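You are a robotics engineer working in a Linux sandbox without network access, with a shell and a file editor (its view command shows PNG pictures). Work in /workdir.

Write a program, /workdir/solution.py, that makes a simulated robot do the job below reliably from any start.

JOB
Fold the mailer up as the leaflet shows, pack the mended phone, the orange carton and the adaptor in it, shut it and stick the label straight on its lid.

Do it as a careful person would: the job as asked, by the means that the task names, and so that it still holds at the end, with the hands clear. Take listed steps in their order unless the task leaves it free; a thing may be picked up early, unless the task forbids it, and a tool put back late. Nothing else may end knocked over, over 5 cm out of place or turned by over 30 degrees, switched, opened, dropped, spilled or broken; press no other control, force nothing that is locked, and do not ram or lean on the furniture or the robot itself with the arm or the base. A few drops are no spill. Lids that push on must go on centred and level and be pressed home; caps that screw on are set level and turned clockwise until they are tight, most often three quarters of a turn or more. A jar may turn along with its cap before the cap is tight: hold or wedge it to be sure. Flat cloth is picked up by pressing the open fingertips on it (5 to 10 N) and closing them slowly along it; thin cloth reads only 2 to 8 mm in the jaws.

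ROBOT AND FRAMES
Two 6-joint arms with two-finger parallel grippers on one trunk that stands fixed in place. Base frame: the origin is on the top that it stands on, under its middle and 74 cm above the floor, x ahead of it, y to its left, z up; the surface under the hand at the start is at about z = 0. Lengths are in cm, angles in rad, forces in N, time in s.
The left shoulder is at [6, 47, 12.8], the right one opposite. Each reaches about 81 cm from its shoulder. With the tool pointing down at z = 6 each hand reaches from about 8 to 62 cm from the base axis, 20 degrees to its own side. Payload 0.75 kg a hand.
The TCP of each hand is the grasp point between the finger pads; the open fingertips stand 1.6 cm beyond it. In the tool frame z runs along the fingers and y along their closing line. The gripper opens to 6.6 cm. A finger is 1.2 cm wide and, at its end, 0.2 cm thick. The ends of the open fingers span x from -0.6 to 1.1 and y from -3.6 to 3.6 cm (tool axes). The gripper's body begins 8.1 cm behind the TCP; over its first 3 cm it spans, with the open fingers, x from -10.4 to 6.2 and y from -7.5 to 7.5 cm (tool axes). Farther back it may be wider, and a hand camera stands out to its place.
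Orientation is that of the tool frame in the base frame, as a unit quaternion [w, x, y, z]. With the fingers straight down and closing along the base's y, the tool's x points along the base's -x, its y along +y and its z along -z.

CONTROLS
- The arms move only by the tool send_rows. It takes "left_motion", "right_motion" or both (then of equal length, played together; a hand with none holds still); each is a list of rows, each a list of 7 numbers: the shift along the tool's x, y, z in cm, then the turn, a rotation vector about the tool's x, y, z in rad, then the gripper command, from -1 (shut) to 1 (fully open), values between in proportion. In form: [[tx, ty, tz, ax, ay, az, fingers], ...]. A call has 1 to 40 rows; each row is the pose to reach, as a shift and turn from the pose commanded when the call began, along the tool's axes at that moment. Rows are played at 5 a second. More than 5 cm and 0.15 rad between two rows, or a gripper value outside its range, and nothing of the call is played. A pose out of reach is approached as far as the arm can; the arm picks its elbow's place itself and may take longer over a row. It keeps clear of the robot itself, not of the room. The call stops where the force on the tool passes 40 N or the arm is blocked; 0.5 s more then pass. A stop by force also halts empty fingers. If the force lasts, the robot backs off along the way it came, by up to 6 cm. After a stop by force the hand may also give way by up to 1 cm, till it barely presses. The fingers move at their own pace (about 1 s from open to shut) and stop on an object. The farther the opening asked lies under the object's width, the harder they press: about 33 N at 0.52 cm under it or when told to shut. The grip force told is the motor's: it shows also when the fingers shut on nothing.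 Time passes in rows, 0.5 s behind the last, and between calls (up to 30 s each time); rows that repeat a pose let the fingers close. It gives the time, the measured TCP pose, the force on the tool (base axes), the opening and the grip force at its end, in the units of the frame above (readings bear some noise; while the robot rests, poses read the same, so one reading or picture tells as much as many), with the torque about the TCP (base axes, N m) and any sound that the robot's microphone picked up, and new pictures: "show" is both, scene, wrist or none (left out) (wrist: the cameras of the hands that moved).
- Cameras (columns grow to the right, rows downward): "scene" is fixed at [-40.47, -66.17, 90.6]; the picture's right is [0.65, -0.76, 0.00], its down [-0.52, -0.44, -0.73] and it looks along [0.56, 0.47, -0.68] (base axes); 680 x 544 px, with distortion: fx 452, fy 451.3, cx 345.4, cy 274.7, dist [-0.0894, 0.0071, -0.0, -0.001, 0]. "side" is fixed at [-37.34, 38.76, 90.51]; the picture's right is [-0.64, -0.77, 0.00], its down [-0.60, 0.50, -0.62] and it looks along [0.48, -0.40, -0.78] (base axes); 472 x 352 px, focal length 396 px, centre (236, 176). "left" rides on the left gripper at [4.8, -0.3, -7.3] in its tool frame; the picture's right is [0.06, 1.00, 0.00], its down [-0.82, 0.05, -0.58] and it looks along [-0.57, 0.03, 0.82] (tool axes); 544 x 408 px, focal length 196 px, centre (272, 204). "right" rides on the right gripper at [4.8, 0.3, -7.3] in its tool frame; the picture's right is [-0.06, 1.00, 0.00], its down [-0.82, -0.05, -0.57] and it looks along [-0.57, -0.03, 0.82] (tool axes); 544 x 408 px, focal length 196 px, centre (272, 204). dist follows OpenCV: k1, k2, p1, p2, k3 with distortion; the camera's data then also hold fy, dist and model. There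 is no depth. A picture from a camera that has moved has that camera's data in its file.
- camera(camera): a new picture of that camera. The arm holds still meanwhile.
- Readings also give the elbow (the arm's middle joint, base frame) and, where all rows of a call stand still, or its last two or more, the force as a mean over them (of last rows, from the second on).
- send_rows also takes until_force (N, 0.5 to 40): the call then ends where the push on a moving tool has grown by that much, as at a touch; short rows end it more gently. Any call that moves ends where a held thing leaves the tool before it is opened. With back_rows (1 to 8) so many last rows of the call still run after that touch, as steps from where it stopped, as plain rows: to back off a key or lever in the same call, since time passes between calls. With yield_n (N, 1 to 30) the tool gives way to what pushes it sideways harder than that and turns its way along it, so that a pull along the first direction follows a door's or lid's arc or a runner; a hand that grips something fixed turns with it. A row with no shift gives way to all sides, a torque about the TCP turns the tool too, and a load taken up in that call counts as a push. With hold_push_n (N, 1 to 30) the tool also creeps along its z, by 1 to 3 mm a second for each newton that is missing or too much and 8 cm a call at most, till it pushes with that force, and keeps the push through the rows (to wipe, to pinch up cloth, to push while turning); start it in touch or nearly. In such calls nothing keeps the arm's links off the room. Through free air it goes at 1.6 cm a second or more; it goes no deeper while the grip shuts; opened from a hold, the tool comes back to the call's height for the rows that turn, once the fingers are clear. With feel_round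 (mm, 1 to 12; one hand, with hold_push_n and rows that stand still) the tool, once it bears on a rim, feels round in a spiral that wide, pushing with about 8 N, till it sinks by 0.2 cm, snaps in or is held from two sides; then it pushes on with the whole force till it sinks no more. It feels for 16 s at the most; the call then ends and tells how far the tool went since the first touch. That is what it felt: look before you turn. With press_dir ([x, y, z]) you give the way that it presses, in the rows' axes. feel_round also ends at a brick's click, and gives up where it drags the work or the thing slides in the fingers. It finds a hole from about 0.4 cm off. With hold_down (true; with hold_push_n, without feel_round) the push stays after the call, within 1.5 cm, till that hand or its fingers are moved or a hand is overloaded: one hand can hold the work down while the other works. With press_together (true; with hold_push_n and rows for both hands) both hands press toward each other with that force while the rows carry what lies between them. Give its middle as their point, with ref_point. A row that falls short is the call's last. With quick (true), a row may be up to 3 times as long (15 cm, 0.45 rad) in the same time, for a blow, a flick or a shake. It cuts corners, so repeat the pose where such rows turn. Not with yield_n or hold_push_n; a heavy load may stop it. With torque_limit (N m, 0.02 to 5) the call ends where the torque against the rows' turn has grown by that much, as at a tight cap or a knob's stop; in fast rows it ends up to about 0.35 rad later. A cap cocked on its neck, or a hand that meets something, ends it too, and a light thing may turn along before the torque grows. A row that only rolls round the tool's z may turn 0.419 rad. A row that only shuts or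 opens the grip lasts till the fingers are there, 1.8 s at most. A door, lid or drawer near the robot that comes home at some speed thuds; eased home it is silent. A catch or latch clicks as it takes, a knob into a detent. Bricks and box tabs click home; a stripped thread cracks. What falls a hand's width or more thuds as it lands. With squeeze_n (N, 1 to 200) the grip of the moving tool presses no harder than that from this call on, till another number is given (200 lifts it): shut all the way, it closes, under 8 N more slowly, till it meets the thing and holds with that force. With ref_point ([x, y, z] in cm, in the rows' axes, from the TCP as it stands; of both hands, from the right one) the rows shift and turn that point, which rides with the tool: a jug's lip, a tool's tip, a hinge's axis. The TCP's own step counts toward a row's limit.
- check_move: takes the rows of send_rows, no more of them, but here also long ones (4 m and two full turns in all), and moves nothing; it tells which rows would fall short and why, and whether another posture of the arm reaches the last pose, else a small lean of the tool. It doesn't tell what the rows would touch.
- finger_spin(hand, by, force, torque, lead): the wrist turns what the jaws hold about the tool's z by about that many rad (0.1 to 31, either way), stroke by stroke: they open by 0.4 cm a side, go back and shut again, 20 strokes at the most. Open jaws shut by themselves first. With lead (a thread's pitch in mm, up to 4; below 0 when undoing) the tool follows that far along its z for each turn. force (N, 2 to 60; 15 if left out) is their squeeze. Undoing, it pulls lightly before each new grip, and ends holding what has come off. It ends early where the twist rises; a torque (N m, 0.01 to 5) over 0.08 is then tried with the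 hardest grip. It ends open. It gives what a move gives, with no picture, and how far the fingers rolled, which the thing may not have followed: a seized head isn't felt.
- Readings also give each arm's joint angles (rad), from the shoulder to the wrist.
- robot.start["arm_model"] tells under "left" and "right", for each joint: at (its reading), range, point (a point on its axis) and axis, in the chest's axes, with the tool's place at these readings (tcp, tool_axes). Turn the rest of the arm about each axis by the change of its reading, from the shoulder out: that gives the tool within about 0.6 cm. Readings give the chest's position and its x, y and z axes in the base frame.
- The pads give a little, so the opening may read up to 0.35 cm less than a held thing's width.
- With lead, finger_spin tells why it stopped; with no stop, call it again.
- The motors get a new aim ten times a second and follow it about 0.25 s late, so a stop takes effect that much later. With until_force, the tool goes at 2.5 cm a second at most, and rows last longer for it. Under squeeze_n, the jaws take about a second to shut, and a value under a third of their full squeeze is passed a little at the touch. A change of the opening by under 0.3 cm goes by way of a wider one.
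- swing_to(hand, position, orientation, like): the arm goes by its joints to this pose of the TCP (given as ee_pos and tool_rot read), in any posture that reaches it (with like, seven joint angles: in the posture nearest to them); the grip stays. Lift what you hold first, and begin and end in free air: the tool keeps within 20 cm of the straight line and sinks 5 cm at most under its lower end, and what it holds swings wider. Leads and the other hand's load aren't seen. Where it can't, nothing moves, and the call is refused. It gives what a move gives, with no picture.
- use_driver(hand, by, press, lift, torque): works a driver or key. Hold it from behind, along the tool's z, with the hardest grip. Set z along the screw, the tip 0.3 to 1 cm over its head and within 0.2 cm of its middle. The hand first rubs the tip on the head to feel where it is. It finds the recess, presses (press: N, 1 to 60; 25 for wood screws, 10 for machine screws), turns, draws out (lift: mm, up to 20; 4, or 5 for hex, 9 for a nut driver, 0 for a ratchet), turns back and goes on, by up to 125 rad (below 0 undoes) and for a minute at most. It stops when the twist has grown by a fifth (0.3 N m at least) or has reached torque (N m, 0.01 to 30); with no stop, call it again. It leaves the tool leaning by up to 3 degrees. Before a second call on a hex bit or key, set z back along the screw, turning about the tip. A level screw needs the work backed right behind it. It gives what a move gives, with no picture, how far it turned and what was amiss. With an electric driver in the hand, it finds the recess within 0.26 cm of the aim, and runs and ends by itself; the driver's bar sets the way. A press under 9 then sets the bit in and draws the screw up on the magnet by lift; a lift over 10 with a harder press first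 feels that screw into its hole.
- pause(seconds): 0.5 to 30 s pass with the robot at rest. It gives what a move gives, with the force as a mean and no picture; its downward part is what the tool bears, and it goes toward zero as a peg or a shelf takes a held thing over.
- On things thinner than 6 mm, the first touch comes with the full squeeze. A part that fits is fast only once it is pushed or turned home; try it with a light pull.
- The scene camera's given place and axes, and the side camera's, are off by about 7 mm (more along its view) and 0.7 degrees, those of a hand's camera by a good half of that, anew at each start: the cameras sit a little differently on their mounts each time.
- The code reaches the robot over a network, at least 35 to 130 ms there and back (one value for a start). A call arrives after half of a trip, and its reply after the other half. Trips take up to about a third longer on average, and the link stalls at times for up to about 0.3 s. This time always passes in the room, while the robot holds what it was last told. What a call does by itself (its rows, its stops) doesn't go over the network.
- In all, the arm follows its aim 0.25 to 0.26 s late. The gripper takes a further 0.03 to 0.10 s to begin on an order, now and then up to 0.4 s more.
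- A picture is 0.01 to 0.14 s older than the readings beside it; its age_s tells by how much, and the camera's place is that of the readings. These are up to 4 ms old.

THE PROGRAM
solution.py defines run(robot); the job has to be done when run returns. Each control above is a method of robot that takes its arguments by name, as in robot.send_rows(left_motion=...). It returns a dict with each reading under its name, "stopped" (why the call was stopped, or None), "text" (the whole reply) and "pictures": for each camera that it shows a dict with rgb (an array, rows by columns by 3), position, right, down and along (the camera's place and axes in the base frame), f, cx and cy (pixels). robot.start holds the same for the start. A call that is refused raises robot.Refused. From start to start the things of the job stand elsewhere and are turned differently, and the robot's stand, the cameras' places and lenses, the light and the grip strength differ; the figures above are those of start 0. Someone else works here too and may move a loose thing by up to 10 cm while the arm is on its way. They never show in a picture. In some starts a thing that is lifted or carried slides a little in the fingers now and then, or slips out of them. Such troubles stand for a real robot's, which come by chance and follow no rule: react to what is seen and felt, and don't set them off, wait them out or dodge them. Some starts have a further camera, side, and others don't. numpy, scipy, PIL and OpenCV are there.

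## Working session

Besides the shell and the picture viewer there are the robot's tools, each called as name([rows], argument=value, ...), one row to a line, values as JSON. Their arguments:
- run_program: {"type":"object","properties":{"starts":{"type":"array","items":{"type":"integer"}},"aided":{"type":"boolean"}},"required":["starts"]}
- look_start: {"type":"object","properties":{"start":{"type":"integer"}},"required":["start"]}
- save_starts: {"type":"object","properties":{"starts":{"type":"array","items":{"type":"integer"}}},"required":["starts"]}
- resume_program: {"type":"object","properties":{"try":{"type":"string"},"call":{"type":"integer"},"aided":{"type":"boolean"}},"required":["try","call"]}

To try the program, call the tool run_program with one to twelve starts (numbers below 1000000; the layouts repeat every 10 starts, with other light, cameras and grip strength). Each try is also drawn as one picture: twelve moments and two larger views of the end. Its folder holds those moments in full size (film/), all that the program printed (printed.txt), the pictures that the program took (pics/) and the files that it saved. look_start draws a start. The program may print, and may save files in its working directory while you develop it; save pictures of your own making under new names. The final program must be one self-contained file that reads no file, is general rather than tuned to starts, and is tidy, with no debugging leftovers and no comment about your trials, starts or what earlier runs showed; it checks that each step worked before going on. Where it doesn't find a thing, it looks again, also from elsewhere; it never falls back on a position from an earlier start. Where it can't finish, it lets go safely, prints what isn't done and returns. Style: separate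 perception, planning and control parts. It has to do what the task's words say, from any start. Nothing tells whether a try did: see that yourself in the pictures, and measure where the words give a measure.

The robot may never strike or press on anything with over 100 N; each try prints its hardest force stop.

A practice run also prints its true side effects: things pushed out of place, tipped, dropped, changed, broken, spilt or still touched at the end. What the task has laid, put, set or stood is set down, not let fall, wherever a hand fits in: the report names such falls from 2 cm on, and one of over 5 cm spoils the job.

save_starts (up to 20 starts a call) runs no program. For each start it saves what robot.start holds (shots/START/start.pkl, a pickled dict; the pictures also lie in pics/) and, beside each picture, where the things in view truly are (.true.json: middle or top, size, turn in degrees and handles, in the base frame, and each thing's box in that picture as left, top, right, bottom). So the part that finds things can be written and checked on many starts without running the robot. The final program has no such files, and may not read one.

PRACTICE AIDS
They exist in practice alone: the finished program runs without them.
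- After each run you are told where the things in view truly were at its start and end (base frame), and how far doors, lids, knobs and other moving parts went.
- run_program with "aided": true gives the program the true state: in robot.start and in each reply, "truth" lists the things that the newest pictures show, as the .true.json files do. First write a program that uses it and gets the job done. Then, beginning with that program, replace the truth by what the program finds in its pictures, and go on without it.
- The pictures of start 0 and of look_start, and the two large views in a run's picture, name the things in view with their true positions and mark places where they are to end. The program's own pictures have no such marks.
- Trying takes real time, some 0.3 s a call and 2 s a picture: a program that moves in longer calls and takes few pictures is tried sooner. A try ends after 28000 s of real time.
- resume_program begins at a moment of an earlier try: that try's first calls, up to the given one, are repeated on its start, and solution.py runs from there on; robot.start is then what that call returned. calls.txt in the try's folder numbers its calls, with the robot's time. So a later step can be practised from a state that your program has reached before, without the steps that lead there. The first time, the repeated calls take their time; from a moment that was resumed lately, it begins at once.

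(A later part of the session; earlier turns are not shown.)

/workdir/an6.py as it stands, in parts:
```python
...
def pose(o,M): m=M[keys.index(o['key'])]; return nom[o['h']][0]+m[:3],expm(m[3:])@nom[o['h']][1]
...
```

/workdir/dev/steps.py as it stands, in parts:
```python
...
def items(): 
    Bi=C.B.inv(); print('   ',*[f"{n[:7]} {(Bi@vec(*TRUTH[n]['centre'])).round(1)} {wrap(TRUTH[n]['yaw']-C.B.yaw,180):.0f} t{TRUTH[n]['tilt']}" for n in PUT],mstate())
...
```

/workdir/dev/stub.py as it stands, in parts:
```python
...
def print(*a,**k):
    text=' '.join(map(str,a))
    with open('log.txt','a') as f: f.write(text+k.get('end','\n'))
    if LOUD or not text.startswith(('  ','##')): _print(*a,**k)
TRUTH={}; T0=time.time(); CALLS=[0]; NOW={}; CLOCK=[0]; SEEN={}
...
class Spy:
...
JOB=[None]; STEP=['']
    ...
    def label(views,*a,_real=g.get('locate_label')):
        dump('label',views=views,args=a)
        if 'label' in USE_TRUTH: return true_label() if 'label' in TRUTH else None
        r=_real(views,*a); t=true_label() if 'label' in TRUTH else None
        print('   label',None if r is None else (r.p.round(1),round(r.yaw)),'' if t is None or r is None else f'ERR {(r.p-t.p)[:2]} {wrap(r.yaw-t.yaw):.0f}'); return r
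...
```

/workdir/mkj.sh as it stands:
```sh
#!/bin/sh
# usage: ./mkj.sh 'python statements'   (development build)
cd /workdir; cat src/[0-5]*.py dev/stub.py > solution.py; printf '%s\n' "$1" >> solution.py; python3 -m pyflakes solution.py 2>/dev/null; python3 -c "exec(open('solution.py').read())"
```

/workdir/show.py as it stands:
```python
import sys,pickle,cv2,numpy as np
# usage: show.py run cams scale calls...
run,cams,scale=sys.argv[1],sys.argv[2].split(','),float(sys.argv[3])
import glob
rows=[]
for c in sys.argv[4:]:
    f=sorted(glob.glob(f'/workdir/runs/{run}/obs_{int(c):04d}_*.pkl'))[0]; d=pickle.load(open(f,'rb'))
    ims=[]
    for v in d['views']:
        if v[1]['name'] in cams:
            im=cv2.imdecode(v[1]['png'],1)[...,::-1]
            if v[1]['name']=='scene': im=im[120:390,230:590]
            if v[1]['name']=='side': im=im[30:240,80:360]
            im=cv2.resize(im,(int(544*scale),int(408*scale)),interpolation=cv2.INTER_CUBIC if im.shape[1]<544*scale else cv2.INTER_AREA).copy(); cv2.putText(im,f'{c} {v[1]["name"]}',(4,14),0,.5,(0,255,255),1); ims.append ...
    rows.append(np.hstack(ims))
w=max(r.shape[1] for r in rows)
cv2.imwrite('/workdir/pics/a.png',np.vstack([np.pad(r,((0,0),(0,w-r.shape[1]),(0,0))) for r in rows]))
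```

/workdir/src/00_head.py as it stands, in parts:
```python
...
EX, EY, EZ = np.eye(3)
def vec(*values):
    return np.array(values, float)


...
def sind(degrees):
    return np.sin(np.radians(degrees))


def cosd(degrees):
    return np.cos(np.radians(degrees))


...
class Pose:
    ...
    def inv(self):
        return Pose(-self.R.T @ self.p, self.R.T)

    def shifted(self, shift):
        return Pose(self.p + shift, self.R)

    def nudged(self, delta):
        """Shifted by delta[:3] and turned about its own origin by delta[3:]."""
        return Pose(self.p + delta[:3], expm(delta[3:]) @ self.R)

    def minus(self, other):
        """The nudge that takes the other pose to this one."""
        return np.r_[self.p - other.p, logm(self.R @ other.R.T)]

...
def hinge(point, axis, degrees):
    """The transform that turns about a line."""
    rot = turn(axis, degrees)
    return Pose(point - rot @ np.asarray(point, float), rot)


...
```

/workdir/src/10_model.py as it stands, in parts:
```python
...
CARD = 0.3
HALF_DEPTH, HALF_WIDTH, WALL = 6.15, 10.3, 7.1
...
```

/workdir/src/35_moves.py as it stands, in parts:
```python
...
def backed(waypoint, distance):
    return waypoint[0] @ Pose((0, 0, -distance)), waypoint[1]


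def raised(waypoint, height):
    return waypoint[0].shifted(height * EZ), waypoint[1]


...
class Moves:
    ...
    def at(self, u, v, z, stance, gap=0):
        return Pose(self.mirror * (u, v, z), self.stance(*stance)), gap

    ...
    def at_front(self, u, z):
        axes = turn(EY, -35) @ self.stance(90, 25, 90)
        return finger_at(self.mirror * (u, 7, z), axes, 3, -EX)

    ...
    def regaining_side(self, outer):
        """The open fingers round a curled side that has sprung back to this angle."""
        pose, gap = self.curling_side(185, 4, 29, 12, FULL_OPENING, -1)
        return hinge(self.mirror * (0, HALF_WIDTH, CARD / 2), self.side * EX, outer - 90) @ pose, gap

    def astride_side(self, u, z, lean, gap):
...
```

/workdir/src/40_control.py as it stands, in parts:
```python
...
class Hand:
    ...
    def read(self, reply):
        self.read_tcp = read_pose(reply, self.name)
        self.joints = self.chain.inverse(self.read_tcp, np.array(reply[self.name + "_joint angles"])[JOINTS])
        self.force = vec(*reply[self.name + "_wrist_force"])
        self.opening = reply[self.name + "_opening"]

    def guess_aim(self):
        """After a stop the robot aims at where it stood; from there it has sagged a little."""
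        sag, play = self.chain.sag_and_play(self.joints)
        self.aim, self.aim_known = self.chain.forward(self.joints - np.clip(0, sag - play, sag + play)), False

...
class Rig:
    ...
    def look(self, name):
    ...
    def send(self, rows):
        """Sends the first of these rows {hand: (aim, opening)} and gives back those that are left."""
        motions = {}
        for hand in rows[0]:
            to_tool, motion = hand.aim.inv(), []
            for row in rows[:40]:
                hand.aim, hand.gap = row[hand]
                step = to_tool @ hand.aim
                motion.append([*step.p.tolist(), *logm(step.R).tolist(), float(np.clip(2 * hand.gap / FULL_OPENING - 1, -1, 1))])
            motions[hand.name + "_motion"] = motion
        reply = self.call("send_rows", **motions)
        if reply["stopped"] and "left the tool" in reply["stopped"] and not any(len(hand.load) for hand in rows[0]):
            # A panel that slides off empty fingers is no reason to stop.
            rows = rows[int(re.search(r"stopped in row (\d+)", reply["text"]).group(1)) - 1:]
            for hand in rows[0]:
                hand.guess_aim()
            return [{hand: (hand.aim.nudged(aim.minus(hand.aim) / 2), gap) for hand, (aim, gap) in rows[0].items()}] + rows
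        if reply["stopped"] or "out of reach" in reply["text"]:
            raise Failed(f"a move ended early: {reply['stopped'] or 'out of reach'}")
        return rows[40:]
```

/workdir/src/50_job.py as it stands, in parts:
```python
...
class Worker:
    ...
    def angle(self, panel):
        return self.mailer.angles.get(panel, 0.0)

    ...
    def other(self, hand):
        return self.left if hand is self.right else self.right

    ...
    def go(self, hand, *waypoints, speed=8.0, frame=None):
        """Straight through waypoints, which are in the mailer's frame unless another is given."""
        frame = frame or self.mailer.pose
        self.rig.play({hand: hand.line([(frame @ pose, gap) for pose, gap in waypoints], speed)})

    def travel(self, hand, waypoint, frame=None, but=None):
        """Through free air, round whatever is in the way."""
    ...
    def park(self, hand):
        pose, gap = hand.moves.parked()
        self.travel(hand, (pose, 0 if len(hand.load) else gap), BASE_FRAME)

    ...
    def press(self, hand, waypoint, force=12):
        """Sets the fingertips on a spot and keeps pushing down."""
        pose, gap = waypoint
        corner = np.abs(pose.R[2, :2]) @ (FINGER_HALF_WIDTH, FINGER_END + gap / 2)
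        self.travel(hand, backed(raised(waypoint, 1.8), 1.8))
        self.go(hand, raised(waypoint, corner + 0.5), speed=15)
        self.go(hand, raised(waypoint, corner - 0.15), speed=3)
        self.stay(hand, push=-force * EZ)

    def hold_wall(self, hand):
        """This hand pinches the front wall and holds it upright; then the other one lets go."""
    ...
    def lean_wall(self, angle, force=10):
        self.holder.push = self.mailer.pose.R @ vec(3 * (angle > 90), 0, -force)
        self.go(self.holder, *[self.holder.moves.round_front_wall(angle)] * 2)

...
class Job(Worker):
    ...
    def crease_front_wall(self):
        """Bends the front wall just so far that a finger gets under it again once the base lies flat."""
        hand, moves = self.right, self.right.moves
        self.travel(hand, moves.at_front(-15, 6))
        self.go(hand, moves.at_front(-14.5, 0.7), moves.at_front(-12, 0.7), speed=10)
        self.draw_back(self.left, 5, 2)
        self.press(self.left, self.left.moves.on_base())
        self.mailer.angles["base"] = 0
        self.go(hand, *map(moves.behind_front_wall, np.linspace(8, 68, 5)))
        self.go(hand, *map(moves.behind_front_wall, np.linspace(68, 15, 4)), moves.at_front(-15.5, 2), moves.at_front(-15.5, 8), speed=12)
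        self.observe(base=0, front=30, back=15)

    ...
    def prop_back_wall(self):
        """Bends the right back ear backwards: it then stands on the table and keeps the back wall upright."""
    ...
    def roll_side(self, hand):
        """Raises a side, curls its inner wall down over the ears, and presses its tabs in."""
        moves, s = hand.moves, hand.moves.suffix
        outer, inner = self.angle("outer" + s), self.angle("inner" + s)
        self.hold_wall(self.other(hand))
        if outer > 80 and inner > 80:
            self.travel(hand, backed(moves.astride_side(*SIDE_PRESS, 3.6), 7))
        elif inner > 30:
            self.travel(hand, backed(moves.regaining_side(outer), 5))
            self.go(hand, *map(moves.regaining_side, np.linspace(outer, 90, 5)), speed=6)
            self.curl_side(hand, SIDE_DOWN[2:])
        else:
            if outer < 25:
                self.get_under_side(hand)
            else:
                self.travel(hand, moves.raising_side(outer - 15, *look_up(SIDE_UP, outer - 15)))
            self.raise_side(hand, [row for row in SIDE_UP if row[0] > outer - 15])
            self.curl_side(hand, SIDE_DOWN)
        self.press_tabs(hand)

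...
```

run_program(starts=[101,103,106,107,108], aided=true)

```text
start 101: the program ran to its end; ended at 258 s after 192 calls; force stops 0; side effects: none; picture: runs/098_start101/film.png
truly, at the start (base frame, cm): mailer middle [22.3, -12.7, 0.2], turned -68.0 degrees; mended phone middle [5.1, 24.5, 0.8], turned -90.0 degrees; mailer inside top [22.7, -12.5, 0.3], turned -68.0 degrees; orange carton middle [21.1, 25.7, 0.8], turned -109.0 degrees; adaptor middle [26.9, 18.1, 1.1], turned -100.0 degrees; label middle [26.1, -48.7, 7.5], turned -98.0 degrees; mailer right back ear middle [35.9, -20.9, 0.2], turned to 0.0 degrees (shut 90.0, open 0.0); mailer left lid wing middle [35.7, 5.6, 0.2], turned to 0.0 degrees (shut 90.0, open 0.0); mailer right outer wall middle [27.5, -25.5, 0.2], turned to 0.0 degrees (shut 90.0, open 0.0); mailer right wall top middle [29.0, -29.1, 0.2], turned to 0.0 degrees (shut 90.0, open 0.0); mailer right inner wall middle [30.4, -32.7, 0.2], turned to 0.0 degrees (shut 90.0, open 0.0); mailer left back ear middle [26.4, 2.8, 0.2], turned to 0.0 degrees (shut 90.0, open 0.0); mailer right lid wing middle [44.6, -16.4, 0.2], turned to 0.0 degrees (shut 90.0, open 0.0); mailer back wall middle [31.3, -9.0, 0.2], turned to -0.0 degrees (shut 90.0, open 0.0); mailer right front ear middle [18.2, -28.1, 0.2], turned to -0.0 degrees (shut 90.0, open 0.0); mailer lid middle [40.1, -5.4, 0.2], turned to -0.0 degrees (shut 90.0, open 0.0)
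truly, at the end (base frame, cm): mailer middle [29.2, 1.0, 0.2], turned -57.0 degrees; mended phone middle [5.1, 24.5, 0.8], turned -90.0 degrees; mailer inside top [29.5, 1.3, 0.3], turned -57.0 degrees; orange carton middle [30.3, 34.1, 0.8], turned -119.0 degrees; adaptor middle [32.3, 42.1, 1.1], turned -101.0 degrees; label middle [26.1, -48.7, 7.5], turned -98.0 degrees; mailer left lid wing middle [31.1, 16.4, 12.7], turned to 9.2 degrees (shut 90.0, open 0.0); mailer tuck flap middle [40.8, 8.7, 21.0], turned to -0.9 degrees (shut 90.0, open 0.0); mailer left back ear middle [28.2, 15.7, 3.4], turned to -1.9 degrees (shut 90.0, open 0.0); mailer lid middle [37.9, 6.8, 12.5], turned to -5.2 degrees (shut 90.0, open 0.0); mailer right front ear middle [28.5, -14.7, 1.6], turned to 0.6 degrees (shut 90.0, open 0.0); mailer left inner wall middle [17.3, 19.1, 0.2], turned to 0.1 degrees (shut 90.0, open 0.0); label feeder middle [29.9, -49.2, 3.8], turned -98.0 degrees; mailer left wall top middle [19.4, 15.9, 0.2], turned to 0.9 degrees (shut 90.0, open 0.0); mailer left outer wall middle [21.5, 12.6, 0.2], turned to 0.1 degrees (shut 90.0, open 0.0); mailer right inner wall middle [41.1, -17.0, 0.2], turned to -0.1 degrees (shut 90.0, open 0.0)
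truly, parts that move: mailer right back ear turns from 90 (shut) to 0 (open) degrees: 0 at the start, -17 to 0.3 on the way, -4.2 at the end; mailer left lid wing turns from 90 (shut) to 0 (open) degrees: 0 at the start, -3.3 to 17.9 on the way, 9.2 at the end; mailer right outer wall turns from 90 (shut) to 0 (open) degrees: 0 at the start, -0.4 to 2.9 on the way, 0.1 at the end; mailer right wall top turns from 90 (shut) to 0 (open) degrees: 0 at the start, -0.1 to 0 on the way, -0.1 at the end; mailer right inner wall turns from 90 (shut) to 0 (open) degrees: 0 at the start, -0.1 to 0 on the way, -0.1 at the end; mailer left back ear turns from 90 (shut) to 0 (open) degrees: 0 at the start, -17.6 to 19.5 on the way, -1.9 at the end; mailer right lid wing turns from 90 (shut) to 0 (open) degrees: 0 at the start, 0 to 0.3 on the way, 0.2 at the end; mailer back wall turns from 90 (shut) to 0 (open) degrees: -0 at the start, -0 to 142.8 on the way, 73.3 at the end
fold the back wall: a move ended early: stopped in row 28 (left hand): the arm was blocked (hand on something outside); the commanded pose is now the measured one.
fold the front wall: the right hand has no way to [ 21.  -12.5   5.9].
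fold the front wall: the right hand has no way to [ 21.  -12.6   5.9].
fold the front wall: the right hand has no way to [ 21.  -12.6   5.9].
GIVEN UP 3 tries did not do it
mended phone [-7.4 32.8  0.8] 57 0 [0.0, 1.6]; orange carton [19.  27.2  0.8] 28 0 [0.0, 1.6]; adaptor [25.  32.8  1.1] 46 0 [0.0, 2.1]; label [-29.7 -40.    7.5] 49 0 [7.4, 7.6];

start 103: the program ran to its end; ended at 772 s after 543 calls; force stops 0; side effects: none; picture: runs/098_start103/film.png
truly, at the start (base frame, cm): mailer middle [16.6, -5.7, 0.2], turned -101.0 degrees; mended phone middle [4.4, 19.4, 0.8], turned -62.0 degrees; mailer inside top [17.0, -5.8, 0.3], turned -101.0 degrees; orange carton middle [26.3, 31.7, 0.8], turned -95.0 degrees; adaptor middle [20.0, 24.0, 1.1], turned -110.0 degrees; label middle [26.4, -45.7, 7.5], turned -69.0 degrees; mailer lid middle [35.5, -9.5, 0.2], turned to -0.0 degrees (shut 90.0, open 0.0); mailer back wall middle [26.2, -7.6, 0.2], turned to -0.0 degrees (shut 90.0, open 0.0); mailer tuck flap middle [44.5, -11.3, 0.2], turned to -0.0 degrees (shut 90.0, open 0.0); mailer right lid wing middle [33.2, -21.1, 0.2], turned to 0.0 degrees (shut 90.0, open 0.0); mailer left lid wing middle [37.9, 2.1, 0.2], turned to 0.0 degrees (shut 90.0, open 0.0); mailer right back ear middle [23.5, -20.1, 0.2], turned to 0.0 degrees (shut 90.0, open 0.0); mailer left back ear middle [28.5, 4.9, 0.2], turned to 0.0 degrees (shut 90.0, open 0.0); mailer left inner wall middle [20.9, 15.5, 0.2], turned to 0.0 degrees (shut 90.0, open 0.0); mailer left wall top middle [20.2, 11.7, 0.2], turned to 0.0 degrees (shut 90.0, open 0.0); mailer left outer wall middle [19.4, 7.9, 0.2], turned to 0.0 degrees (shut 90.0, open 0.0)
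truly, at the end (base frame, cm): mailer middle [27.5, 2.6, 0.2], turned -88.0 degrees; label middle [27.8, 2.7, 7.2], turned -88.0 degrees; mailer left wall top middle [27.2, 12.6, 7.3], turned to 83.1 degrees (shut 90.0, open 0.0); label feeder middle [30.0, -44.4, 3.8], turned -69.0 degrees; mailer left outer wall middle [27.2, 13.0, 3.7], turned to 89.7 degrees (shut 90.0, open 0.0); mailer left front ear middle [23.5, 12.5, 3.8], turned to 89.5 degrees (shut 90.0, open 0.0); mailer left lid wing middle [27.4, 11.6, 4.4], turned to 94.4 degrees (shut 90.0, open 0.0); mailer left inner wall middle [27.2, 12.3, 3.8], turned to 96.3 degrees (shut 90.0, open 0.0); mailer right wall top middle [27.8, -7.4, 7.3], turned to 83.6 degrees (shut 90.0, open 0.0); mailer right outer wall middle [27.8, -7.7, 3.7], turned to 89.6 degrees (shut 90.0, open 0.0); mailer right front ear middle [24.1, -7.5, 3.8], turned to 89.5 degrees (shut 90.0, open 0.0); mailer right inner wall middle [27.8, -7.0, 3.8], turned to 95.8 degrees (shut 90.0, open 0.0); mailer lid middle [27.6, 2.6, 7.0], turned to 91.1 degrees (shut 90.0, open 0.0); leaflet middle [51.8, -48.1, 13.3], turned -92.0 degrees; mailer tuck flap middle [21.6, 2.4, 3.6], turned to 88.4 degrees (shut 90.0, open 0.0); mailer front wall middle [21.0, 2.4, 3.7], turned to 84.2 degrees (shut 90.0, open 0.0)
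truly, parts that move: mailer lid turns from 90 (shut) to 0 (open) degrees: -0 at the start, -14.4 to 91.2 on the way, 91.1 at the end; mailer back wall turns from 90 (shut) to 0 (open) degrees: -0 at the start, -0 to 139.2 on the way, 91.1 at the end; mailer tuck flap turns from 90 (shut) to 0 (open) degrees: -0 at the start, -0.1 to 128 on the way, 88.4 at the end; mailer right lid wing turns from 90 (shut) to 0 (open) degrees: 0 at the start, 0 to 169.2 on the way, 91.8 at the end; mailer left lid wing turns from 90 (shut) to 0 (open) degrees: 0 at the start, 0 to 172 on the way, 94.4 at the end; mailer right back ear turns from 90 (shut) to 0 (open) degrees: 0 at the start, -101 to 165 on the way, 89.6 at the end; mailer left back ear turns from 90 (shut) to 0 (open) degrees: 0 at the start, -8.5 to 165.5 on the way, 89.5 at the end; mailer left inner wall turns from 90 (shut) to 0 (open) degrees: 0 at the start, 0 to 113 on the way, 96.3 at the end
stick the label on: the label is not in the fingers.
END call 537
mended phone [3.7 1.7 1.1] 0 0 [0.3, 1.9]; orange carton [-2.1  3.5  1.1] -1 0 [0.3, 1.9]; adaptor [-1.6 -3.8  1.4] 1 0 [0.3, 2.4]; label [0.3 0.1 7.2] -90 2 [7.0, 7.4];

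start 106: the program ran to its end; ended at 766 s after 552 calls; force stops 0; side effects: none; picture: runs/098_start106/film.png
truly, at the start (base frame, cm): mailer middle [20.8, -0.5, 0.2], turned -53.0 degrees; mended phone middle [2.7, 24.6, 0.8], turned -94.0 degrees; mailer inside top [21.1, -0.3, 0.3], turned -53.0 degrees; orange carton middle [20.5, 35.6, 0.8], turned -48.0 degrees; adaptor middle [17.8, 23.4, 1.1], turned -104.0 degrees; label middle [27.7, -48.2, 7.5], turned -124.0 degrees; mailer right outer wall middle [29.1, -11.7, 0.2], turned to 0.0 degrees (shut 90.0, open 0.0); mailer right back ear middle [36.1, -5.0, 0.2], turned to 0.0 degrees (shut 90.0, open 0.0); mailer back wall middle [28.6, 5.3, 0.2], turned to -0.0 degrees (shut 90.0, open 0.0); mailer right wall top middle [31.4, -14.8, 0.2], turned to 0.0 degrees (shut 90.0, open 0.0); mailer left lid wing middle [29.2, 20.5, 0.2], turned to 0.0 degrees (shut 90.0, open 0.0); mailer right front ear middle [20.7, -16.5, 0.2], turned to -0.0 degrees (shut 90.0, open 0.0); mailer right inner wall middle [33.7, -17.9, 0.2], turned to 0.0 degrees (shut 90.0, open 0.0); mailer front wall middle [13.0, -6.3, 0.2], turned to 0.0 degrees (shut 90.0, open 0.0); mailer right lid wing middle [43.3, 1.5, 0.2], turned to 0.0 degrees (shut 90.0, open 0.0); mailer lid middle [36.2, 11.0, 0.2], turned to -0.0 degrees (shut 90.0, open 0.0)
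truly, at the end (base frame, cm): label middle [27.5, 2.6, 7.2], turned -90.0 degrees; mailer left wall top middle [27.2, 12.6, 7.3], turned to 80.7 degrees (shut 90.0, open 0.0); mailer left outer wall middle [27.1, 12.9, 3.7], turned to 89.7 degrees (shut 90.0, open 0.0); mailer left lid wing middle [27.3, 11.7, 4.4], turned to 92.2 degrees (shut 90.0, open 0.0); mailer left inner wall middle [27.2, 12.2, 3.9], turned to 98.6 degrees (shut 90.0, open 0.0); mailer right wall top middle [27.4, -7.4, 7.3], turned to 85.6 degrees (shut 90.0, open 0.0); label feeder middle [30.9, -50.3, 3.8], turned -124.0 degrees; mailer right outer wall middle [27.4, -7.8, 3.7], turned to 89.6 degrees (shut 90.0, open 0.0); mailer right front ear middle [23.6, -7.5, 3.8], turned to 89.5 degrees (shut 90.0, open 0.0); mailer right inner wall middle [27.4, -7.1, 3.8], turned to 93.8 degrees (shut 90.0, open 0.0); mailer lid middle [27.3, 2.6, 7.0], turned to 91.1 degrees (shut 90.0, open 0.0); leaflet middle [51.3, -46.6, 13.3], turned -87.0 degrees; mailer tuck flap middle [21.4, 2.5, 3.6], turned to 88.4 degrees (shut 90.0, open 0.0); mailer front wall middle [20.7, 2.5, 3.7], turned to 84.0 degrees (shut 90.0, open 0.0); mailer back wall middle [33.3, 2.6, 3.7], turned to 91.1 degrees (shut 90.0, open 0.0); brown tape roll middle [54.5, 40.0, 2.4], turned -90.0 degrees
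truly, parts that move: mailer right outer wall turns from 90 (shut) to 0 (open) degrees: 0 at the start, -3.6 to 90.5 on the way, 89.6 at the end; mailer right back ear turns from 90 (shut) to 0 (open) degrees: 0 at the start, -101.6 to 163.8 on the way, 89.7 at the end; mailer back wall turns from 90 (shut) to 0 (open) degrees: -0 at the start, -0 to 140.4 on the way, 91.1 at the end; mailer right wall top turns from 90 (shut) to 0 (open) degrees: 0 at the start, -1.5 to 88.8 on the way, 85.6 at the end; mailer left lid wing turns from 90 (shut) to 0 (open) degrees: 0 at the start, -2.1 to 169.3 on the way, 92.2 at the end; mailer right front ear turns from 90 (shut) to 0 (open) degrees: -0 at the start, -6.4 to 166.5 on the way, 89.5 at the end; mailer right inner wall turns from 90 (shut) to 0 (open) degrees: 0 at the start, -1.2 to 110.1 on the way, 93.8 at the end; mailer front wall turns from 90 (shut) to 0 (open) degrees: 0 at the start, -1 to 141.2 on the way, 84 at the end
stick the label on: the label is not in the fingers.
END call 546
mended phone [3.6 1.  1.1] 1 0 [0.3, 1.9]; orange carton [-2.   3.7  1.1] 0 0 [0.3, 1.9]; adaptor [-2.  -4.4  1.4] 1 0 [0.3, 2.4]; label [0.2 0.2 7.2] -90 2 [7.0, 7.4];

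start 107: the program ran to its end; ended at 749 s after 562 calls; force stops 0; side effects: none; picture: runs/098_start107/film.png
truly, at the start (base frame, cm): mailer middle [16.4, -10.8, 0.2], turned -92.0 degrees; mended phone middle [5.5, 20.3, 0.8], turned -87.0 degrees; mailer inside top [16.8, -10.8, 0.3], turned -92.0 degrees; orange carton middle [19.4, 35.7, 0.8], turned -118.0 degrees; adaptor middle [18.6, 23.0, 1.1], turned -79.0 degrees; label middle [24.1, -40.2, 9.0], turned -82.0 degrees; mailer lid middle [35.6, -11.3, 0.2], turned to 0.0 degrees (shut 90.0, open 0.0); mailer back wall middle [26.1, -11.1, 0.2], turned to 0.0 degrees (shut 90.0, open 0.0); mailer tuck flap middle [44.8, -11.6, 0.2], turned to 0.0 degrees (shut 90.0, open 0.0); mailer right lid wing middle [35.3, -23.2, 0.2], turned to 0.0 degrees (shut 90.0, open 0.0); mailer left lid wing middle [36.0, 0.5, 0.2], turned to 0.0 degrees (shut 90.0, open 0.0); mailer right back ear middle [25.6, -23.8, 0.2], turned to 0.0 degrees (shut 90.0, open 0.0); mailer left back ear middle [26.3, 1.7, 0.2], turned to 0.0 degrees (shut 90.0, open 0.0); mailer left inner wall middle [17.0, 10.8, 0.2], turned to 0.0 degrees (shut 90.0, open 0.0); mailer left wall top middle [16.9, 7.0, 0.2], turned to 0.0 degrees (shut 90.0, open 0.0); mailer right outer wall middle [16.0, -24.7, 0.2], turned to 0.0 degrees (shut 90.0, open 0.0)
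truly, at the end (base frame, cm): mailer middle [27.9, 2.6, 0.2], turned -90.0 degrees; label middle [28.1, 2.7, 7.2], turned -90.0 degrees; label feeder middle [27.4, -39.9, 3.8], turned -82.0 degrees; mailer left wall top middle [27.9, 12.6, 7.3], turned to 84.1 degrees (shut 90.0, open 0.0); mailer left outer wall middle [27.9, 13.0, 3.7], turned to 89.6 degrees (shut 90.0, open 0.0); mailer left front ear middle [24.2, 12.6, 3.8], turned to 89.5 degrees (shut 90.0, open 0.0); mailer left lid wing middle [28.0, 11.5, 4.4], turned to 95.9 degrees (shut 90.0, open 0.0); mailer left inner wall middle [27.9, 12.2, 3.8], turned to 95.2 degrees (shut 90.0, open 0.0); mailer right wall top middle [27.8, -7.4, 7.3], turned to 86.5 degrees (shut 90.0, open 0.0); mailer right outer wall middle [27.8, -7.8, 3.7], turned to 89.6 degrees (shut 90.0, open 0.0); mailer right front ear middle [24.1, -7.4, 3.8], turned to 89.5 degrees (shut 90.0, open 0.0); mailer right inner wall middle [27.8, -7.0, 3.8], turned to 92.9 degrees (shut 90.0, open 0.0); mailer lid middle [27.9, 2.6, 7.0], turned to 91.1 degrees (shut 90.0, open 0.0); leaflet middle [50.2, -46.8, 13.3], turned -89.0 degrees; mailer tuck flap middle [22.0, 2.6, 3.6], turned to 88.4 degrees (shut 90.0, open 0.0); mailer front wall middle [21.4, 2.6, 3.7], turned to 84.3 degrees (shut 90.0, open 0.0)
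truly, parts that move: mailer lid turns from 90 (shut) to 0 (open) degrees: 0 at the start, -13.8 to 91.2 on the way, 91.1 at the end; mailer back wall turns from 90 (shut) to 0 (open) degrees: 0 at the start, 0 to 137.9 on the way, 91.1 at the end; mailer tuck flap turns from 90 (shut) to 0 (open) degrees: 0 at the start, 0 to 114.8 on the way, 88.4 at the end; mailer right lid wing turns from 90 (shut) to 0 (open) degrees: 0 at the start, 0 to 172 on the way, 90.3 at the end; mailer left lid wing turns from 90 (shut) to 0 (open) degrees: 0 at the start, 0 to 172 on the way, 95.9 at the end; mailer right back ear turns from 90 (shut) to 0 (open) degrees: 0 at the start, -101.5 to 166.9 on the way, 89.5 at the end; mailer left back ear turns from 90 (shut) to 0 (open) degrees: 0 at the start, -6 to 167.7 on the way, 89.5 at the end; mailer left inner wall turns from 90 (shut) to 0 (open) degrees: 0 at the start, 0 to 109.7 on the way, 95.2 at the end
lift the front edge: not yet as it should be.
END call 556
mended phone [3.6 1.2 1.1] 0 0 [0.3, 1.9]; orange carton [-1.8  3.8  1.1] 0 0 [0.3, 1.9]; adaptor [-1.5 -4.   1.4] -2 0 [0.3, 2.4]; label [0.2 0.1 7.2] -90 2 [7.0, 7.4];

start 108: the program ran to its end; ended at 402 s after 280 calls; force stops 0; side effects: none; picture: runs/098_start108/film.png
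truly, at the start (base frame, cm): mailer middle [17.7, -13.5, 0.2], turned -56.0 degrees; mended phone middle [4.7, 22.7, 0.8], turned -65.0 degrees; mailer inside top [18.0, -13.2, 0.3], turned -56.0 degrees; orange carton middle [19.8, 30.6, 0.8], turned -80.0 degrees; adaptor middle [25.9, 20.4, 1.1], turned -87.0 degrees; label middle [23.8, -50.4, 7.5], turned -77.0 degrees; mailer right back ear middle [32.8, -18.7, 0.2], turned to 0.0 degrees (shut 90.0, open 0.0); mailer left lid wing middle [27.0, 7.2, 0.2], turned to 0.0 degrees (shut 90.0, open 0.0); mailer tuck flap middle [41.2, 2.5, 0.2], turned to -0.0 degrees (shut 90.0, open 0.0); mailer right lid wing middle [40.3, -12.5, 0.2], turned to 0.0 degrees (shut 90.0, open 0.0); mailer lid middle [33.6, -2.7, 0.2], turned to -0.0 degrees (shut 90.0, open 0.0); mailer right outer wall middle [25.5, -25.0, 0.2], turned to 0.0 degrees (shut 90.0, open 0.0); mailer right wall top middle [27.7, -28.2, 0.2], turned to 0.0 degrees (shut 90.0, open 0.0); mailer right inner wall middle [29.8, -31.4, 0.2], turned to 0.0 degrees (shut 90.0, open 0.0); mailer back wall middle [25.7, -8.0, 0.2], turned to -0.0 degrees (shut 90.0, open 0.0); mailer left back ear middle [18.4, 2.5, 0.2], turned to 0.0 degrees (shut 90.0, open 0.0)
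truly, at the end (base frame, cm): mailer middle [26.3, -3.6, 0.5], turned -90.0 degrees; mended phone middle [4.7, 22.7, 0.8], turned -65.0 degrees; mailer inside top [26.7, -3.6, 0.6], turned -90.0 degrees; orange carton middle [19.8, 30.6, 0.8], turned -80.0 degrees; adaptor middle [30.3, 33.9, 1.1], turned -120.0 degrees; label middle [23.8, -50.4, 7.5], turned -77.0 degrees; mailer right lid wing middle [36.6, -15.1, 13.3], turned to 0.2 degrees (shut 90.0, open 0.0); mailer left lid wing middle [36.3, 8.6, 12.7], turned to 7.4 degrees (shut 90.0, open 0.0); mailer right inner wall middle [26.2, -25.2, 1.1], turned to 0.1 degrees (shut 90.0, open 0.0); mailer left wall top middle [26.4, 11.4, 5.8], turned to 49.1 degrees (shut 90.0, open 0.0); mailer right front ear middle [19.3, -16.2, 4.2], turned to -0.3 degrees (shut 90.0, open 0.0); mailer right wall top middle [26.2, -21.4, 1.0], turned to 0.2 degrees (shut 90.0, open 0.0); mailer left inner wall middle [26.4, 8.2, 7.6], turned to 58.4 degrees (shut 90.0, open 0.0); mailer right back ear middle [35.4, -15.5, 3.5], turned to -45.9 degrees (shut 90.0, open 0.0); mailer right outer wall middle [26.3, -17.5, 0.9], turned to -0.1 degrees (shut 90.0, open 0.0); mailer tuck flap middle [39.6, -3.0, 21.6], turned to -0.0 degrees (shut 90.0, open 0.0)
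truly, parts that move: mailer right back ear turns from 90 (shut) to 0 (open) degrees: 0 at the start, -100.9 to 0.3 on the way, -45.9 at the end; mailer left lid wing turns from 90 (shut) to 0 (open) degrees: 0 at the start, 0 to 7.8 on the way, 7.4 at the end; mailer tuck flap turns from 90 (shut) to 0 (open) degrees: -0 at the start, -0 to -0 on the way, -0 at the end; mailer right lid wing turns from 90 (shut) to 0 (open) degrees: 0 at the start, 0 to 0.2 on the way, 0.2 at the end; mailer lid turns from 90 (shut) to 0 (open) degrees: -0 at the start, -13.4 to 0.3 on the way, -0.9 at the end; mailer right outer wall turns from 90 (shut) to 0 (open) degrees: 0 at the start, -0.1 to 2.7 on the way, -0.1 at the end; mailer right wall top turns from 90 (shut) to 0 (open) degrees: 0 at the start, -0.1 to 0.2 on the way, 0.2 at the end; mailer right inner wall turns from 90 (shut) to 0 (open) degrees: 0 at the start, -0.1 to 0.1 on the way, 0.1 at the end
roll the left side over: not yet as it should be.
roll the left side over: the left hand cannot reach [23.6  5.3  5.8].
roll the left side over: the left hand cannot reach [24.2  5.8  5.8].
GIVEN UP 3 tries did not do it
mended phone [-21.6  26.3   0.8] -65 0 [0.0, 1.6]; orange carton [-6.5 34.2  0.8] -80 0 [0.0, 1.6]; adaptor [ 4.  37.5  1.1] 60 0 [0.0, 2.1]; label [ -2.5 -46.8   7.5] -77 0 [7.4, 7.6];
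```

```bash
cd /workdir; sed -n '/^## 1 /,$p' runs/098_start101/log.txt | cut -c1-170 | head -30; echo; sed -n '/^## 4 /,$p' runs/098_start108/log.txt | cut -c1-170| head -40; echo; for s in 103 106; do sed -n '/^## 21 /,$p' runs/098_start$s/log.txt | cut -c1-150 | head -11; done; sed -n '/^## 2 /,/^## 3/p' runs/098_start107/log.txt
```

```text
## 1 bring the mailer to its pl c38 52s
  c64 [ 22.3 -12.7] 22 t0  
  c72 [25.2 -3.9] 1 t0  
## 2 lift the front edge c72 107s
  c81 [25.2 -3.8] 1 t0  
  c95 [25.15 -3.6 ] 1 t13 outerR=3 back=13 base=13 
## 3 crease the front wall c95 138s
  c108 [25.1 -3.4] 1 t0 front=27 
## 4 fold the back wall c108 154s
  c114 [25.1 -3.3] 1 t14 base=15 
  c122 [30.4 -0.1] 23 t0 back=16 front=20 
   >> call 124 stopped in row 28 (left hand): the arm was blocked (hand on something outside); the comman [[-8.1, 6.6, 5.1], [3.8, 7.1, 20.7]] -> [[2.8, 0.8, -6.4], [-1.8
fold the back wall: a move ended early: stopped in row 28 (left hand): the arm was blocked (hand on something outside); the commanded pose is now the measured one.
  c136 [29.2  1.1] 33 t0 wingL=9 backearL=11 back=35 lid=-6 front=26 
  c142 [29.2  1.1] 33 t0  
  c150 [29.2  1.1] 33 t0  
  c159 [29.2  1.1] 33 t0 backearR=-4 backearL=-2 back=73 
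## 5 fold the front wall c159 224s
fold the front wall: the right hand has no way to [ 21.  -12.5   5.9].
  c170 [29.2  1. ] 33 t0  
fold the front wall: the right hand has no way to [ 21.  -12.6   5.9].
  c181 [29.2  1. ] 33 t0  
fold the front wall: the right hand has no way to [ 21.  -12.6   5.9].
  c192 [29.2  1. ] 33 t0  
GIVEN UP 3 tries did not do it
mended phone [-7.4 32.8  0.8] 57 0 [0.0, 1.6]; orange carton [19.  27.2  0.8] 28 0 [0.0, 1.6]; adaptor [25.  32.8  1.1] 46 0 [0.0, 2.1]; label [-29.7 -40.    7.5] 49 0 [7

## 4 fold the back wall c98 144s
  c104 [25.2 -3. ] 0 t15 base=15 
  c112 [25.2 -3. ] 0 t0  
  c121 [25.1 -3. ] 0 t0 wingL=8 back=72 
## 5 fold the front wall c121 173s
  c127 [25.1 -3.1] 0 t0  
  c135 [25.1 -2.8] 0 t0  
  c144 [26.1 -2.5] 3 t0 back=68 front=73 
## 6 prop the back wall c144 199s
  c154 [26.1 -2.4] 2 t0 front=86 
  c159 [25.6 -3.1] 1 t1  
  c165 [25.4 -3. ] 0 t0  
  c174 [25.3 -3.1] -1 t0 backearR=-59 back=82 
## 7 turn the left back ear in c174 245s
  c190 [25.4 -3.1] 0 t1 backearL=59 
  c199 [25.4 -3.1] 0 t1 backearL=95 
## 8 turn the left front ear in c199 288s
  c209 [25.4 -3.1] -1 t1 frontearL=92 
## 9 roll the left side over c209 305s
  c220 [25.2 -4.8] -1 t1 outerL=6 topL=3 innerL=3 
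  c225 [25.2 -4.8] -1 t0 front=92 
  c232 [25.2 -4.8] -1 t0 front=90 outerL=90 topL=46 innerL=10 
   >> call 233 stopped in row 13 (left hand): the held thing left the tool; the commanded pose is now the [[4.6, -9.9, 1.1], [4.5, 9.4, 25.0]] -> [[4.1, -11.6, 0.5], [-0.
  c238 [26.3 -5.4] -5 t0 backearL=90 front=86 topL=90 innerL=51 
  c250 [25.3 -4.6] 0 t2 backearL=87 outerL=51 topL=49 innerL=58 
roll the left side over: not yet as it should be.
  c258 [25.3 -4.6] 0 t2 backearR=-54 back=79 
roll the left side over: the left hand cannot reach [23.6  5.3  5.8].
  c267 [25.7 -4.1] -1 t2 backearR=-49 
roll the left side over: the left hand cannot reach [24.2  5.8  5.8].
  c280 [26.3 -3.6] 0 t2 backearR=-46 back=72 front=77 
GIVEN UP 3 tries did not do it
mended phone [-21.6  26.3   0.8] -65 0 [0.0, 1.6]; orange carton [-6.5 34.2  0.8] -80 0 [0.0, 1.6]; adaptor [ 4.  37.5  1.1] 60 0 [0.0, 2.1]; label [ -2.5 -46.8   7.5] -7

## 21 shut the lid c453 634s
  c458 [27.6  2.4] 2 t0  
  c467 [27.6  2.5] 2 t0 lid=91 back=91 tuck=88 
## 22 stick the label on c467 653s
  c479 [27.6  2.5] 2 t0  
   held 9.104082185645991 [48.15  0.    0.  ]
stick the label on: the label is not in the fingers.
  c490 [27.6  2.5] 2 t0  
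  c503 [27.6  2.5] 2 t0  
   held 7.003961259675872 [0.32 0.   0.  ]
  c537 [27.5  2.6] 2 t0  
## 21 shut the lid c463 634s
  c468 [27.3  2.4] 1 t0  
  c477 [27.3  2.4] 0 t0 back=91 topR=86 lid=91 tuck=88 
## 22 stick the label on c477 652s
  c489 [27.3  2.4] 0 t0  
   held 11.666936416112927 [51.62  0.    0.  ]
stick the label on: the label is not in the fingers.
  c500 [27.3  2.4] 0 t0  
  c512 [27.3  2.4] 0 t0  
   held 5.960369947906766 [-0.02  0.    0.  ]
  c546 [27.3  2.4] 0 t0  
## 2 lift the front edge c72 112s
  c81 [25.2 -3.7] 2 t0  
  c95 [25.2 -3.5] 1 t0  
lift the front edge: not yet as it should be.
  c105 [25.2 -3.5] 1 t0  
  c114 [25.2 -3.5] 1 t0  
  c128 [25.15 -3.2 ] 1 t13 back=13 outerR=3 base=13 
## 3 crease the front wall c128 180s
```

```bash
cd /workdir; grep -h ">>" runs/098_start1*/log.txt | sed 's/the commanded pose.*one\.//' | cut -c1-220; sed -n 113,125p runs/098_start101/calls.txt | cut -c1-200; python3 show.py 098_start101 scene,side,left,right 0.6 114 122; ls runs/098_start103/obs_04[6-9]* runs/098_start103/obs_05*
```

```text
   >> call 124 stopped in row 28 (left hand): the arm was blocked (hand on something outside); the comman [[-8.1, 6.6, 5.1], [3.8, 7.1, 20.7]] -> [[2.8, 0.8, -6.4], [-1.8, -1.1, 1.6]]
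   >> call 242 heard: click, click
   >> call 330 heard: click, click
   >> call 252 heard: click, click
   >> call 339 heard: click, click
   >> call 285 heard: click, click
   >> call 372 heard: click, click
   >> call 233 stopped in row 13 (left hand): the held thing left the tool; the commanded pose is now the [[4.6, -9.9, 1.1], [4.5, 9.4, 25.0]] -> [[4.1, -11.6, 0.5], [-0.3, -0.5, 0.7]]
113 158.2 s camera
114 158.3 s camera
115 162.4 s send_rows
116 163.2 s send_rows
117 164.3 s send_rows
118 165.7 s send_rows
119 165.8 s camera
120 165.9 s camera
121 166.0 s camera
122 166.1 s camera
123 168.6 s send_rows
124 174.8 s send_rows
125 175.7 s send_rows
runs/098_start103/obs_0467_track.pkl
runs/098_start103/obs_0470_label.pkl
runs/098_start103/obs_0479_track.pkl
runs/098_start103/obs_0480_held.pkl
runs/098_start103/obs_0490_search.pkl
runs/098_start103/obs_0493_label.pkl
runs/098_start103/obs_0503_track.pkl
runs/098_start103/obs_0504_held.pkl
runs/098_start103/obs_0537_track.pkl
```

View /workdir/pics/a.png

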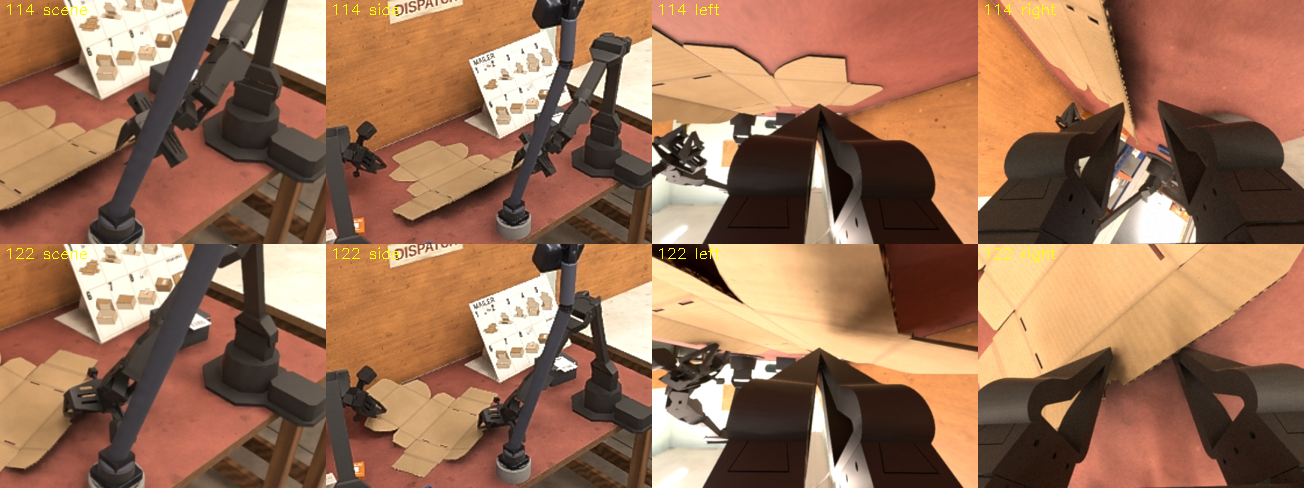

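```bash
cd /workdir; python3 - <<'E'
p='src/40_control.py'; s=open(p).read()
old=s[s.index("            # A panel that slides off"):s.index('        if reply["stopped"] or "out of reach"')]
s=s.replace(old,'''            # A panel that slides off empty fingers is no reason to stop.
            return self.take_up(rows[int(re.search(r"stopped in row (\\d+)", reply["text"]).group(1)) - 1:])
''')
s+='''
    def take_up(self, rows):
        """Rows that go on after a stop, which has made both hands go slack."""
        holding = {hand: (hand.aim, hand.gap) for hand in self.hands.values() if hand not in rows[0] and hand.push.any()}
        for hand in self.hands.values():
            hand.guess_aim()
        waiting = {hand: (hand.aim, gap) for hand, (_, gap) in rows[0].items()}
        rows = [{**holding, **row} for row in [waiting] * 3 + rows]
        halfway = [{hand: (hand.aim.nudged(aim.minus(hand.aim) / 2), gap) for hand, (aim, gap) in row.items()} for row in rows[:4:3]]
        return halfway[:1] + rows[:3] + [{**halfway[1], **holding}] + rows[3:]
'''
open(p,'w').write(s)
p='src/50_job.py'; s=open(p).read()
s=s.replace("self.travel(hand, backed(raised(waypoint, 1.8), 1.8))",'self.travel(hand, backed(raised(waypoint, 1.8 + self.angle("base") / 4), 1.8))')
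s=s.replace("moves.at_front(-15.5, 2), moves.at_front(-15.5, 8), speed=12)","moves.at_front(-15.5, 2), moves.at_front(-15.5, 7),\n                moves.at_front(-12, 13), speed=12)")
s=s.replace('''        outer, inner = self.angle("outer" + s), self.angle("inner" + s)
        self.hold_wall(self.other(hand))
''','''        if not self.clicked and self.angle("backearR") > -56 and self.angle("inner" + s) > 30:
            self.prop_back_wall()
        self.hold_wall(self.other(hand))
        outer, inner = self.angle("outer" + s), self.angle("inner" + s)
''')
s=s.replace('''            self.travel(hand, backed(moves.regaining_side(outer), 5))
            self.go(hand, *map(moves.regaining_side, np.linspace(outer, 90, 5)), speed=6)
''','''            self.travel(hand, backed(moves.regaining_side(outer), 6))
            self.lean_wall(89, 16)
            self.go(hand, *map(moves.regaining_side, np.linspace(outer, 90, 5)), speed=5)
''')
open(p,'w').write(s)
p='src/35_moves.py'; s=open(p).read()
s=s.replace('''        return hinge(self.mirror * (0, HALF_WIDTH, CARD / 2), self.side * EX, outer - 90) @ pose, gap
''','''        return pose.shifted(self.mirror * (0, 4 * cosd(outer), 4 * sind(outer) - 4)), gap
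''')
open(p,'w').write(s)
p='dev/stub.py'; s=open(p).read()
s+='''
def snap(cams=('right',)):
    for c in cams:
        v=JOB[0].rig.look(c); cv2.imwrite(f'snap_{CALLS[0]:04d}_{c}.png',v.rgb[...,::-1])
'''
open(p,'w').write(s)
E
cat > dev/x4.py <<'E'
def EXP(job):
    hand=job.right; at=partial(hand.moves.with_label,elevation=78); job.park(job.left)
    def show(t):
        snap(); l=TRUTH['label']; F=job.label.inv(); print('L',t,(F@hand.tip).p,hand.opening,F@vec(*l['centre']),l['size'],l['tilt'],l['foot_top_z'])
    job.travel(hand,at(-5.2,5,gap=6.6),job.label); show('above')
    job.go(hand,at(-5.3,3,gap=6.6),at(-5.3,-.9,gap=6.6),speed=4,frame=job.label); show('down')
    for x,z in ((-4.6,-.9),(-4.2,-.5),(-3.8,.2),(-3.2,.7),(-2.6,1)):
        job.go(hand,at(x,z,gap=6.6),speed=3,frame=job.label); show((x,z))
    for g in (3,1,0):
        job.go(hand,at(-2.6,1,gap=g),speed=3,frame=job.label); show(g)
    job.go(hand,at(-2.6,1),at(-2.6,1),at(-2,3),speed=3,frame=job.label); show('up')
    job.go(hand,at(-1,5),speed=3,frame=job.label); show('up')
E
./mkj.sh "RESUME='098_start103/state_22.pkl'
$(cat dev/x4.py)"
```

```text
(no output)
```

resume_program(try="098_start103", call=467, aided=true)

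```text
start 103: the program ran to its end; ended at 676 s after 25 calls; force stops 0; side effects: none; picture: runs/099_start103/film.png
truly, at the start (base frame, cm): mailer middle [16.6, -5.7, 0.2], turned -101.0 degrees; mended phone middle [4.4, 19.4, 0.8], turned -62.0 degrees; mailer inside top [17.0, -5.8, 0.3], turned -101.0 degrees; orange carton middle [26.3, 31.7, 0.8], turned -95.0 degrees; adaptor middle [20.0, 24.0, 1.1], turned -110.0 degrees; label middle [26.4, -45.7, 7.5], turned -69.0 degrees; mailer lid middle [35.5, -9.5, 0.2], turned to -0.0 degrees (shut 90.0, open 0.0); mailer back wall middle [26.2, -7.6, 0.2], turned to -0.0 degrees (shut 90.0, open 0.0); mailer tuck flap middle [44.5, -11.3, 0.2], turned to -0.0 degrees (shut 90.0, open 0.0); mailer right lid wing middle [33.2, -21.1, 0.2], turned to 0.0 degrees (shut 90.0, open 0.0); mailer left lid wing middle [37.9, 2.1, 0.2], turned to 0.0 degrees (shut 90.0, open 0.0); mailer right back ear middle [23.5, -20.1, 0.2], turned to 0.0 degrees (shut 90.0, open 0.0); mailer left back ear middle [28.5, 4.9, 0.2], turned to 0.0 degrees (shut 90.0, open 0.0); mailer left inner wall middle [20.9, 15.5, 0.2], turned to 0.0 degrees (shut 90.0, open 0.0); mailer left wall top middle [20.2, 11.7, 0.2], turned to 0.0 degrees (shut 90.0, open 0.0); mailer left outer wall middle [19.4, 7.9, 0.2], turned to 0.0 degrees (shut 90.0, open 0.0)
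truly, at the end (base frame, cm): mailer middle [27.6, 2.5, 0.2], turned -88.0 degrees; mended phone middle [31.1, 4.4, 1.1], turned 2.0 degrees; mailer inside top [28.0, 2.5, 0.3], turned -88.0 degrees; orange carton middle [25.3, 6.0, 1.1], turned -179.0 degrees; adaptor middle [26.0, -1.3, 1.4], turned -177.0 degrees; label middle [27.5, -45.4, 7.5], turned -69.0 degrees; label feeder middle [30.0, -44.4, 3.8], turned -69.0 degrees; leaflet middle [51.8, -48.1, 13.3], turned -92.0 degrees; mailer left wall top middle [27.3, 12.5, 7.3], turned to 83.1 degrees (shut 90.0, open 0.0); mailer left outer wall middle [27.3, 12.8, 3.7], turned to 89.7 degrees (shut 90.0, open 0.0); mailer left front ear middle [23.6, 12.4, 3.8], turned to 89.5 degrees (shut 90.0, open 0.0); mailer left lid wing middle [27.5, 11.5, 4.4], turned to 94.4 degrees (shut 90.0, open 0.0); mailer left inner wall middle [27.4, 12.1, 3.8], turned to 96.3 degrees (shut 90.0, open 0.0); mailer left back ear middle [30.7, 12.6, 3.5], turned to 89.6 degrees (shut 90.0, open 0.0); mailer lid middle [27.6, 2.5, 7.0], turned to 91.1 degrees (shut 90.0, open 0.0); mailer tuck flap middle [21.7, 2.3, 3.6], turned to 88.4 degrees (shut 90.0, open 0.0)
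truly, parts that move: mailer lid turns from 90 (shut) to 0 (open) degrees: -0 at the start, -14.4 to 91.1 on the way, 91.1 at the end; mailer back wall turns from 90 (shut) to 0 (open) degrees: -0 at the start, -0 to 139.2 on the way, 91.1 at the end; mailer tuck flap turns from 90 (shut) to 0 (open) degrees: -0 at the start, -0.1 to 128 on the way, 88.4 at the end; mailer right lid wing turns from 90 (shut) to 0 (open) degrees: 0 at the start, 0 to 169.2 on the way, 91.8 at the end; mailer left lid wing turns from 90 (shut) to 0 (open) degrees: 0 at the start, 0 to 172 on the way, 94.4 at the end; mailer right back ear turns from 90 (shut) to 0 (open) degrees: 0 at the start, -101 to 165 on the way, 89.5 at the end; mailer left back ear turns from 90 (shut) to 0 (open) degrees: 0 at the start, -8.5 to 165.5 on the way, 89.6 at the end; mailer left inner wall turns from 90 (shut) to 0 (open) degrees: 0 at the start, 0 to 113 on the way, 96.3 at the end
L above [-1.98 -0.07  5.78] 6.6 [0. 0. 0.] [6.0, 9.0, 0.0] 0 [7.4, 7.6]
L down [-2.03  0.03 -0.11] 6.6 [0. 0. 0.] [6.0, 9.0, 0.0] 0 [7.4, 7.6]
L (-4.6, -0.9) [-1.28 -0.01 -0.03] 6.6 [0. 0. 0.] [6.0, 9.0, 0.0] 0 [7.4, 7.6]
L (-4.2, -0.5) [-1.12  0.    0.18] 6.6 [0.  0.  0.1] [6.0, 9.0, 0.0] 0 [7.5, 7.6]
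L (-3.8, 0.2) [-1.06  0.02  0.81] 6.6 [ 0.09 -0.04  0.4 ] [6.0, 9.0, 0.0] 0 [7.5, 8.3]
L (-3.2, 0.7) [-0.19  0.01  1.38] 6.6 [ 1.13 -0.11  0.  ] [6.0, 9.0, 0.0] 0 [7.5, 7.6]
L (-2.6, 1) [ 0.6  -0.03  1.74] 6.6 [ 1.13 -0.11  0.  ] [6.0, 9.0, 0.0] 0 [7.5, 7.6]
L 3 [-0.97  0.16  1.39] 2.96 [ 1.13 -0.11  0.  ] [6.0, 9.0, 0.0] 0 [7.5, 7.6]
L 1 [-2.07  0.08  1.19] 1.04 [ 1.13 -0.11  0.  ] [6.0, 9.0, 0.0] 0 [7.5, 7.6]
L 0 [-2.62  0.18  1.04] 0.0 [ 1.13 -0.11  0.  ] [6.0, 9.0, 0.0] 0 [7.5, 7.6]
L up [-2.03  0.09  3.16] 0.0 [ 1.13 -0.11  0.  ] [6.0, 9.0, 0.0] 0 [7.5, 7.6]
L up [-0.92 -0.03  5.09] 0.0 [ 1.13 -0.11  0.  ] [6.0, 9.0, 0.0] 0 [7.5, 7.6]
```

```bash
cd /workdir; python3 - <<'E'
import cv2,glob,numpy as np
fs=sorted(glob.glob('runs/099_start103/snap_*'))
ims=[cv2.resize(cv2.imread(f)[40:240,150:420],None,fx=1.2,fy=1.2) for f in fs[:8]]
cv2.imwrite('pics/a.png',np.vstack([np.hstack(ims[:4]),np.hstack(ims[4:8])]))
E
```

```text
(no output)
```

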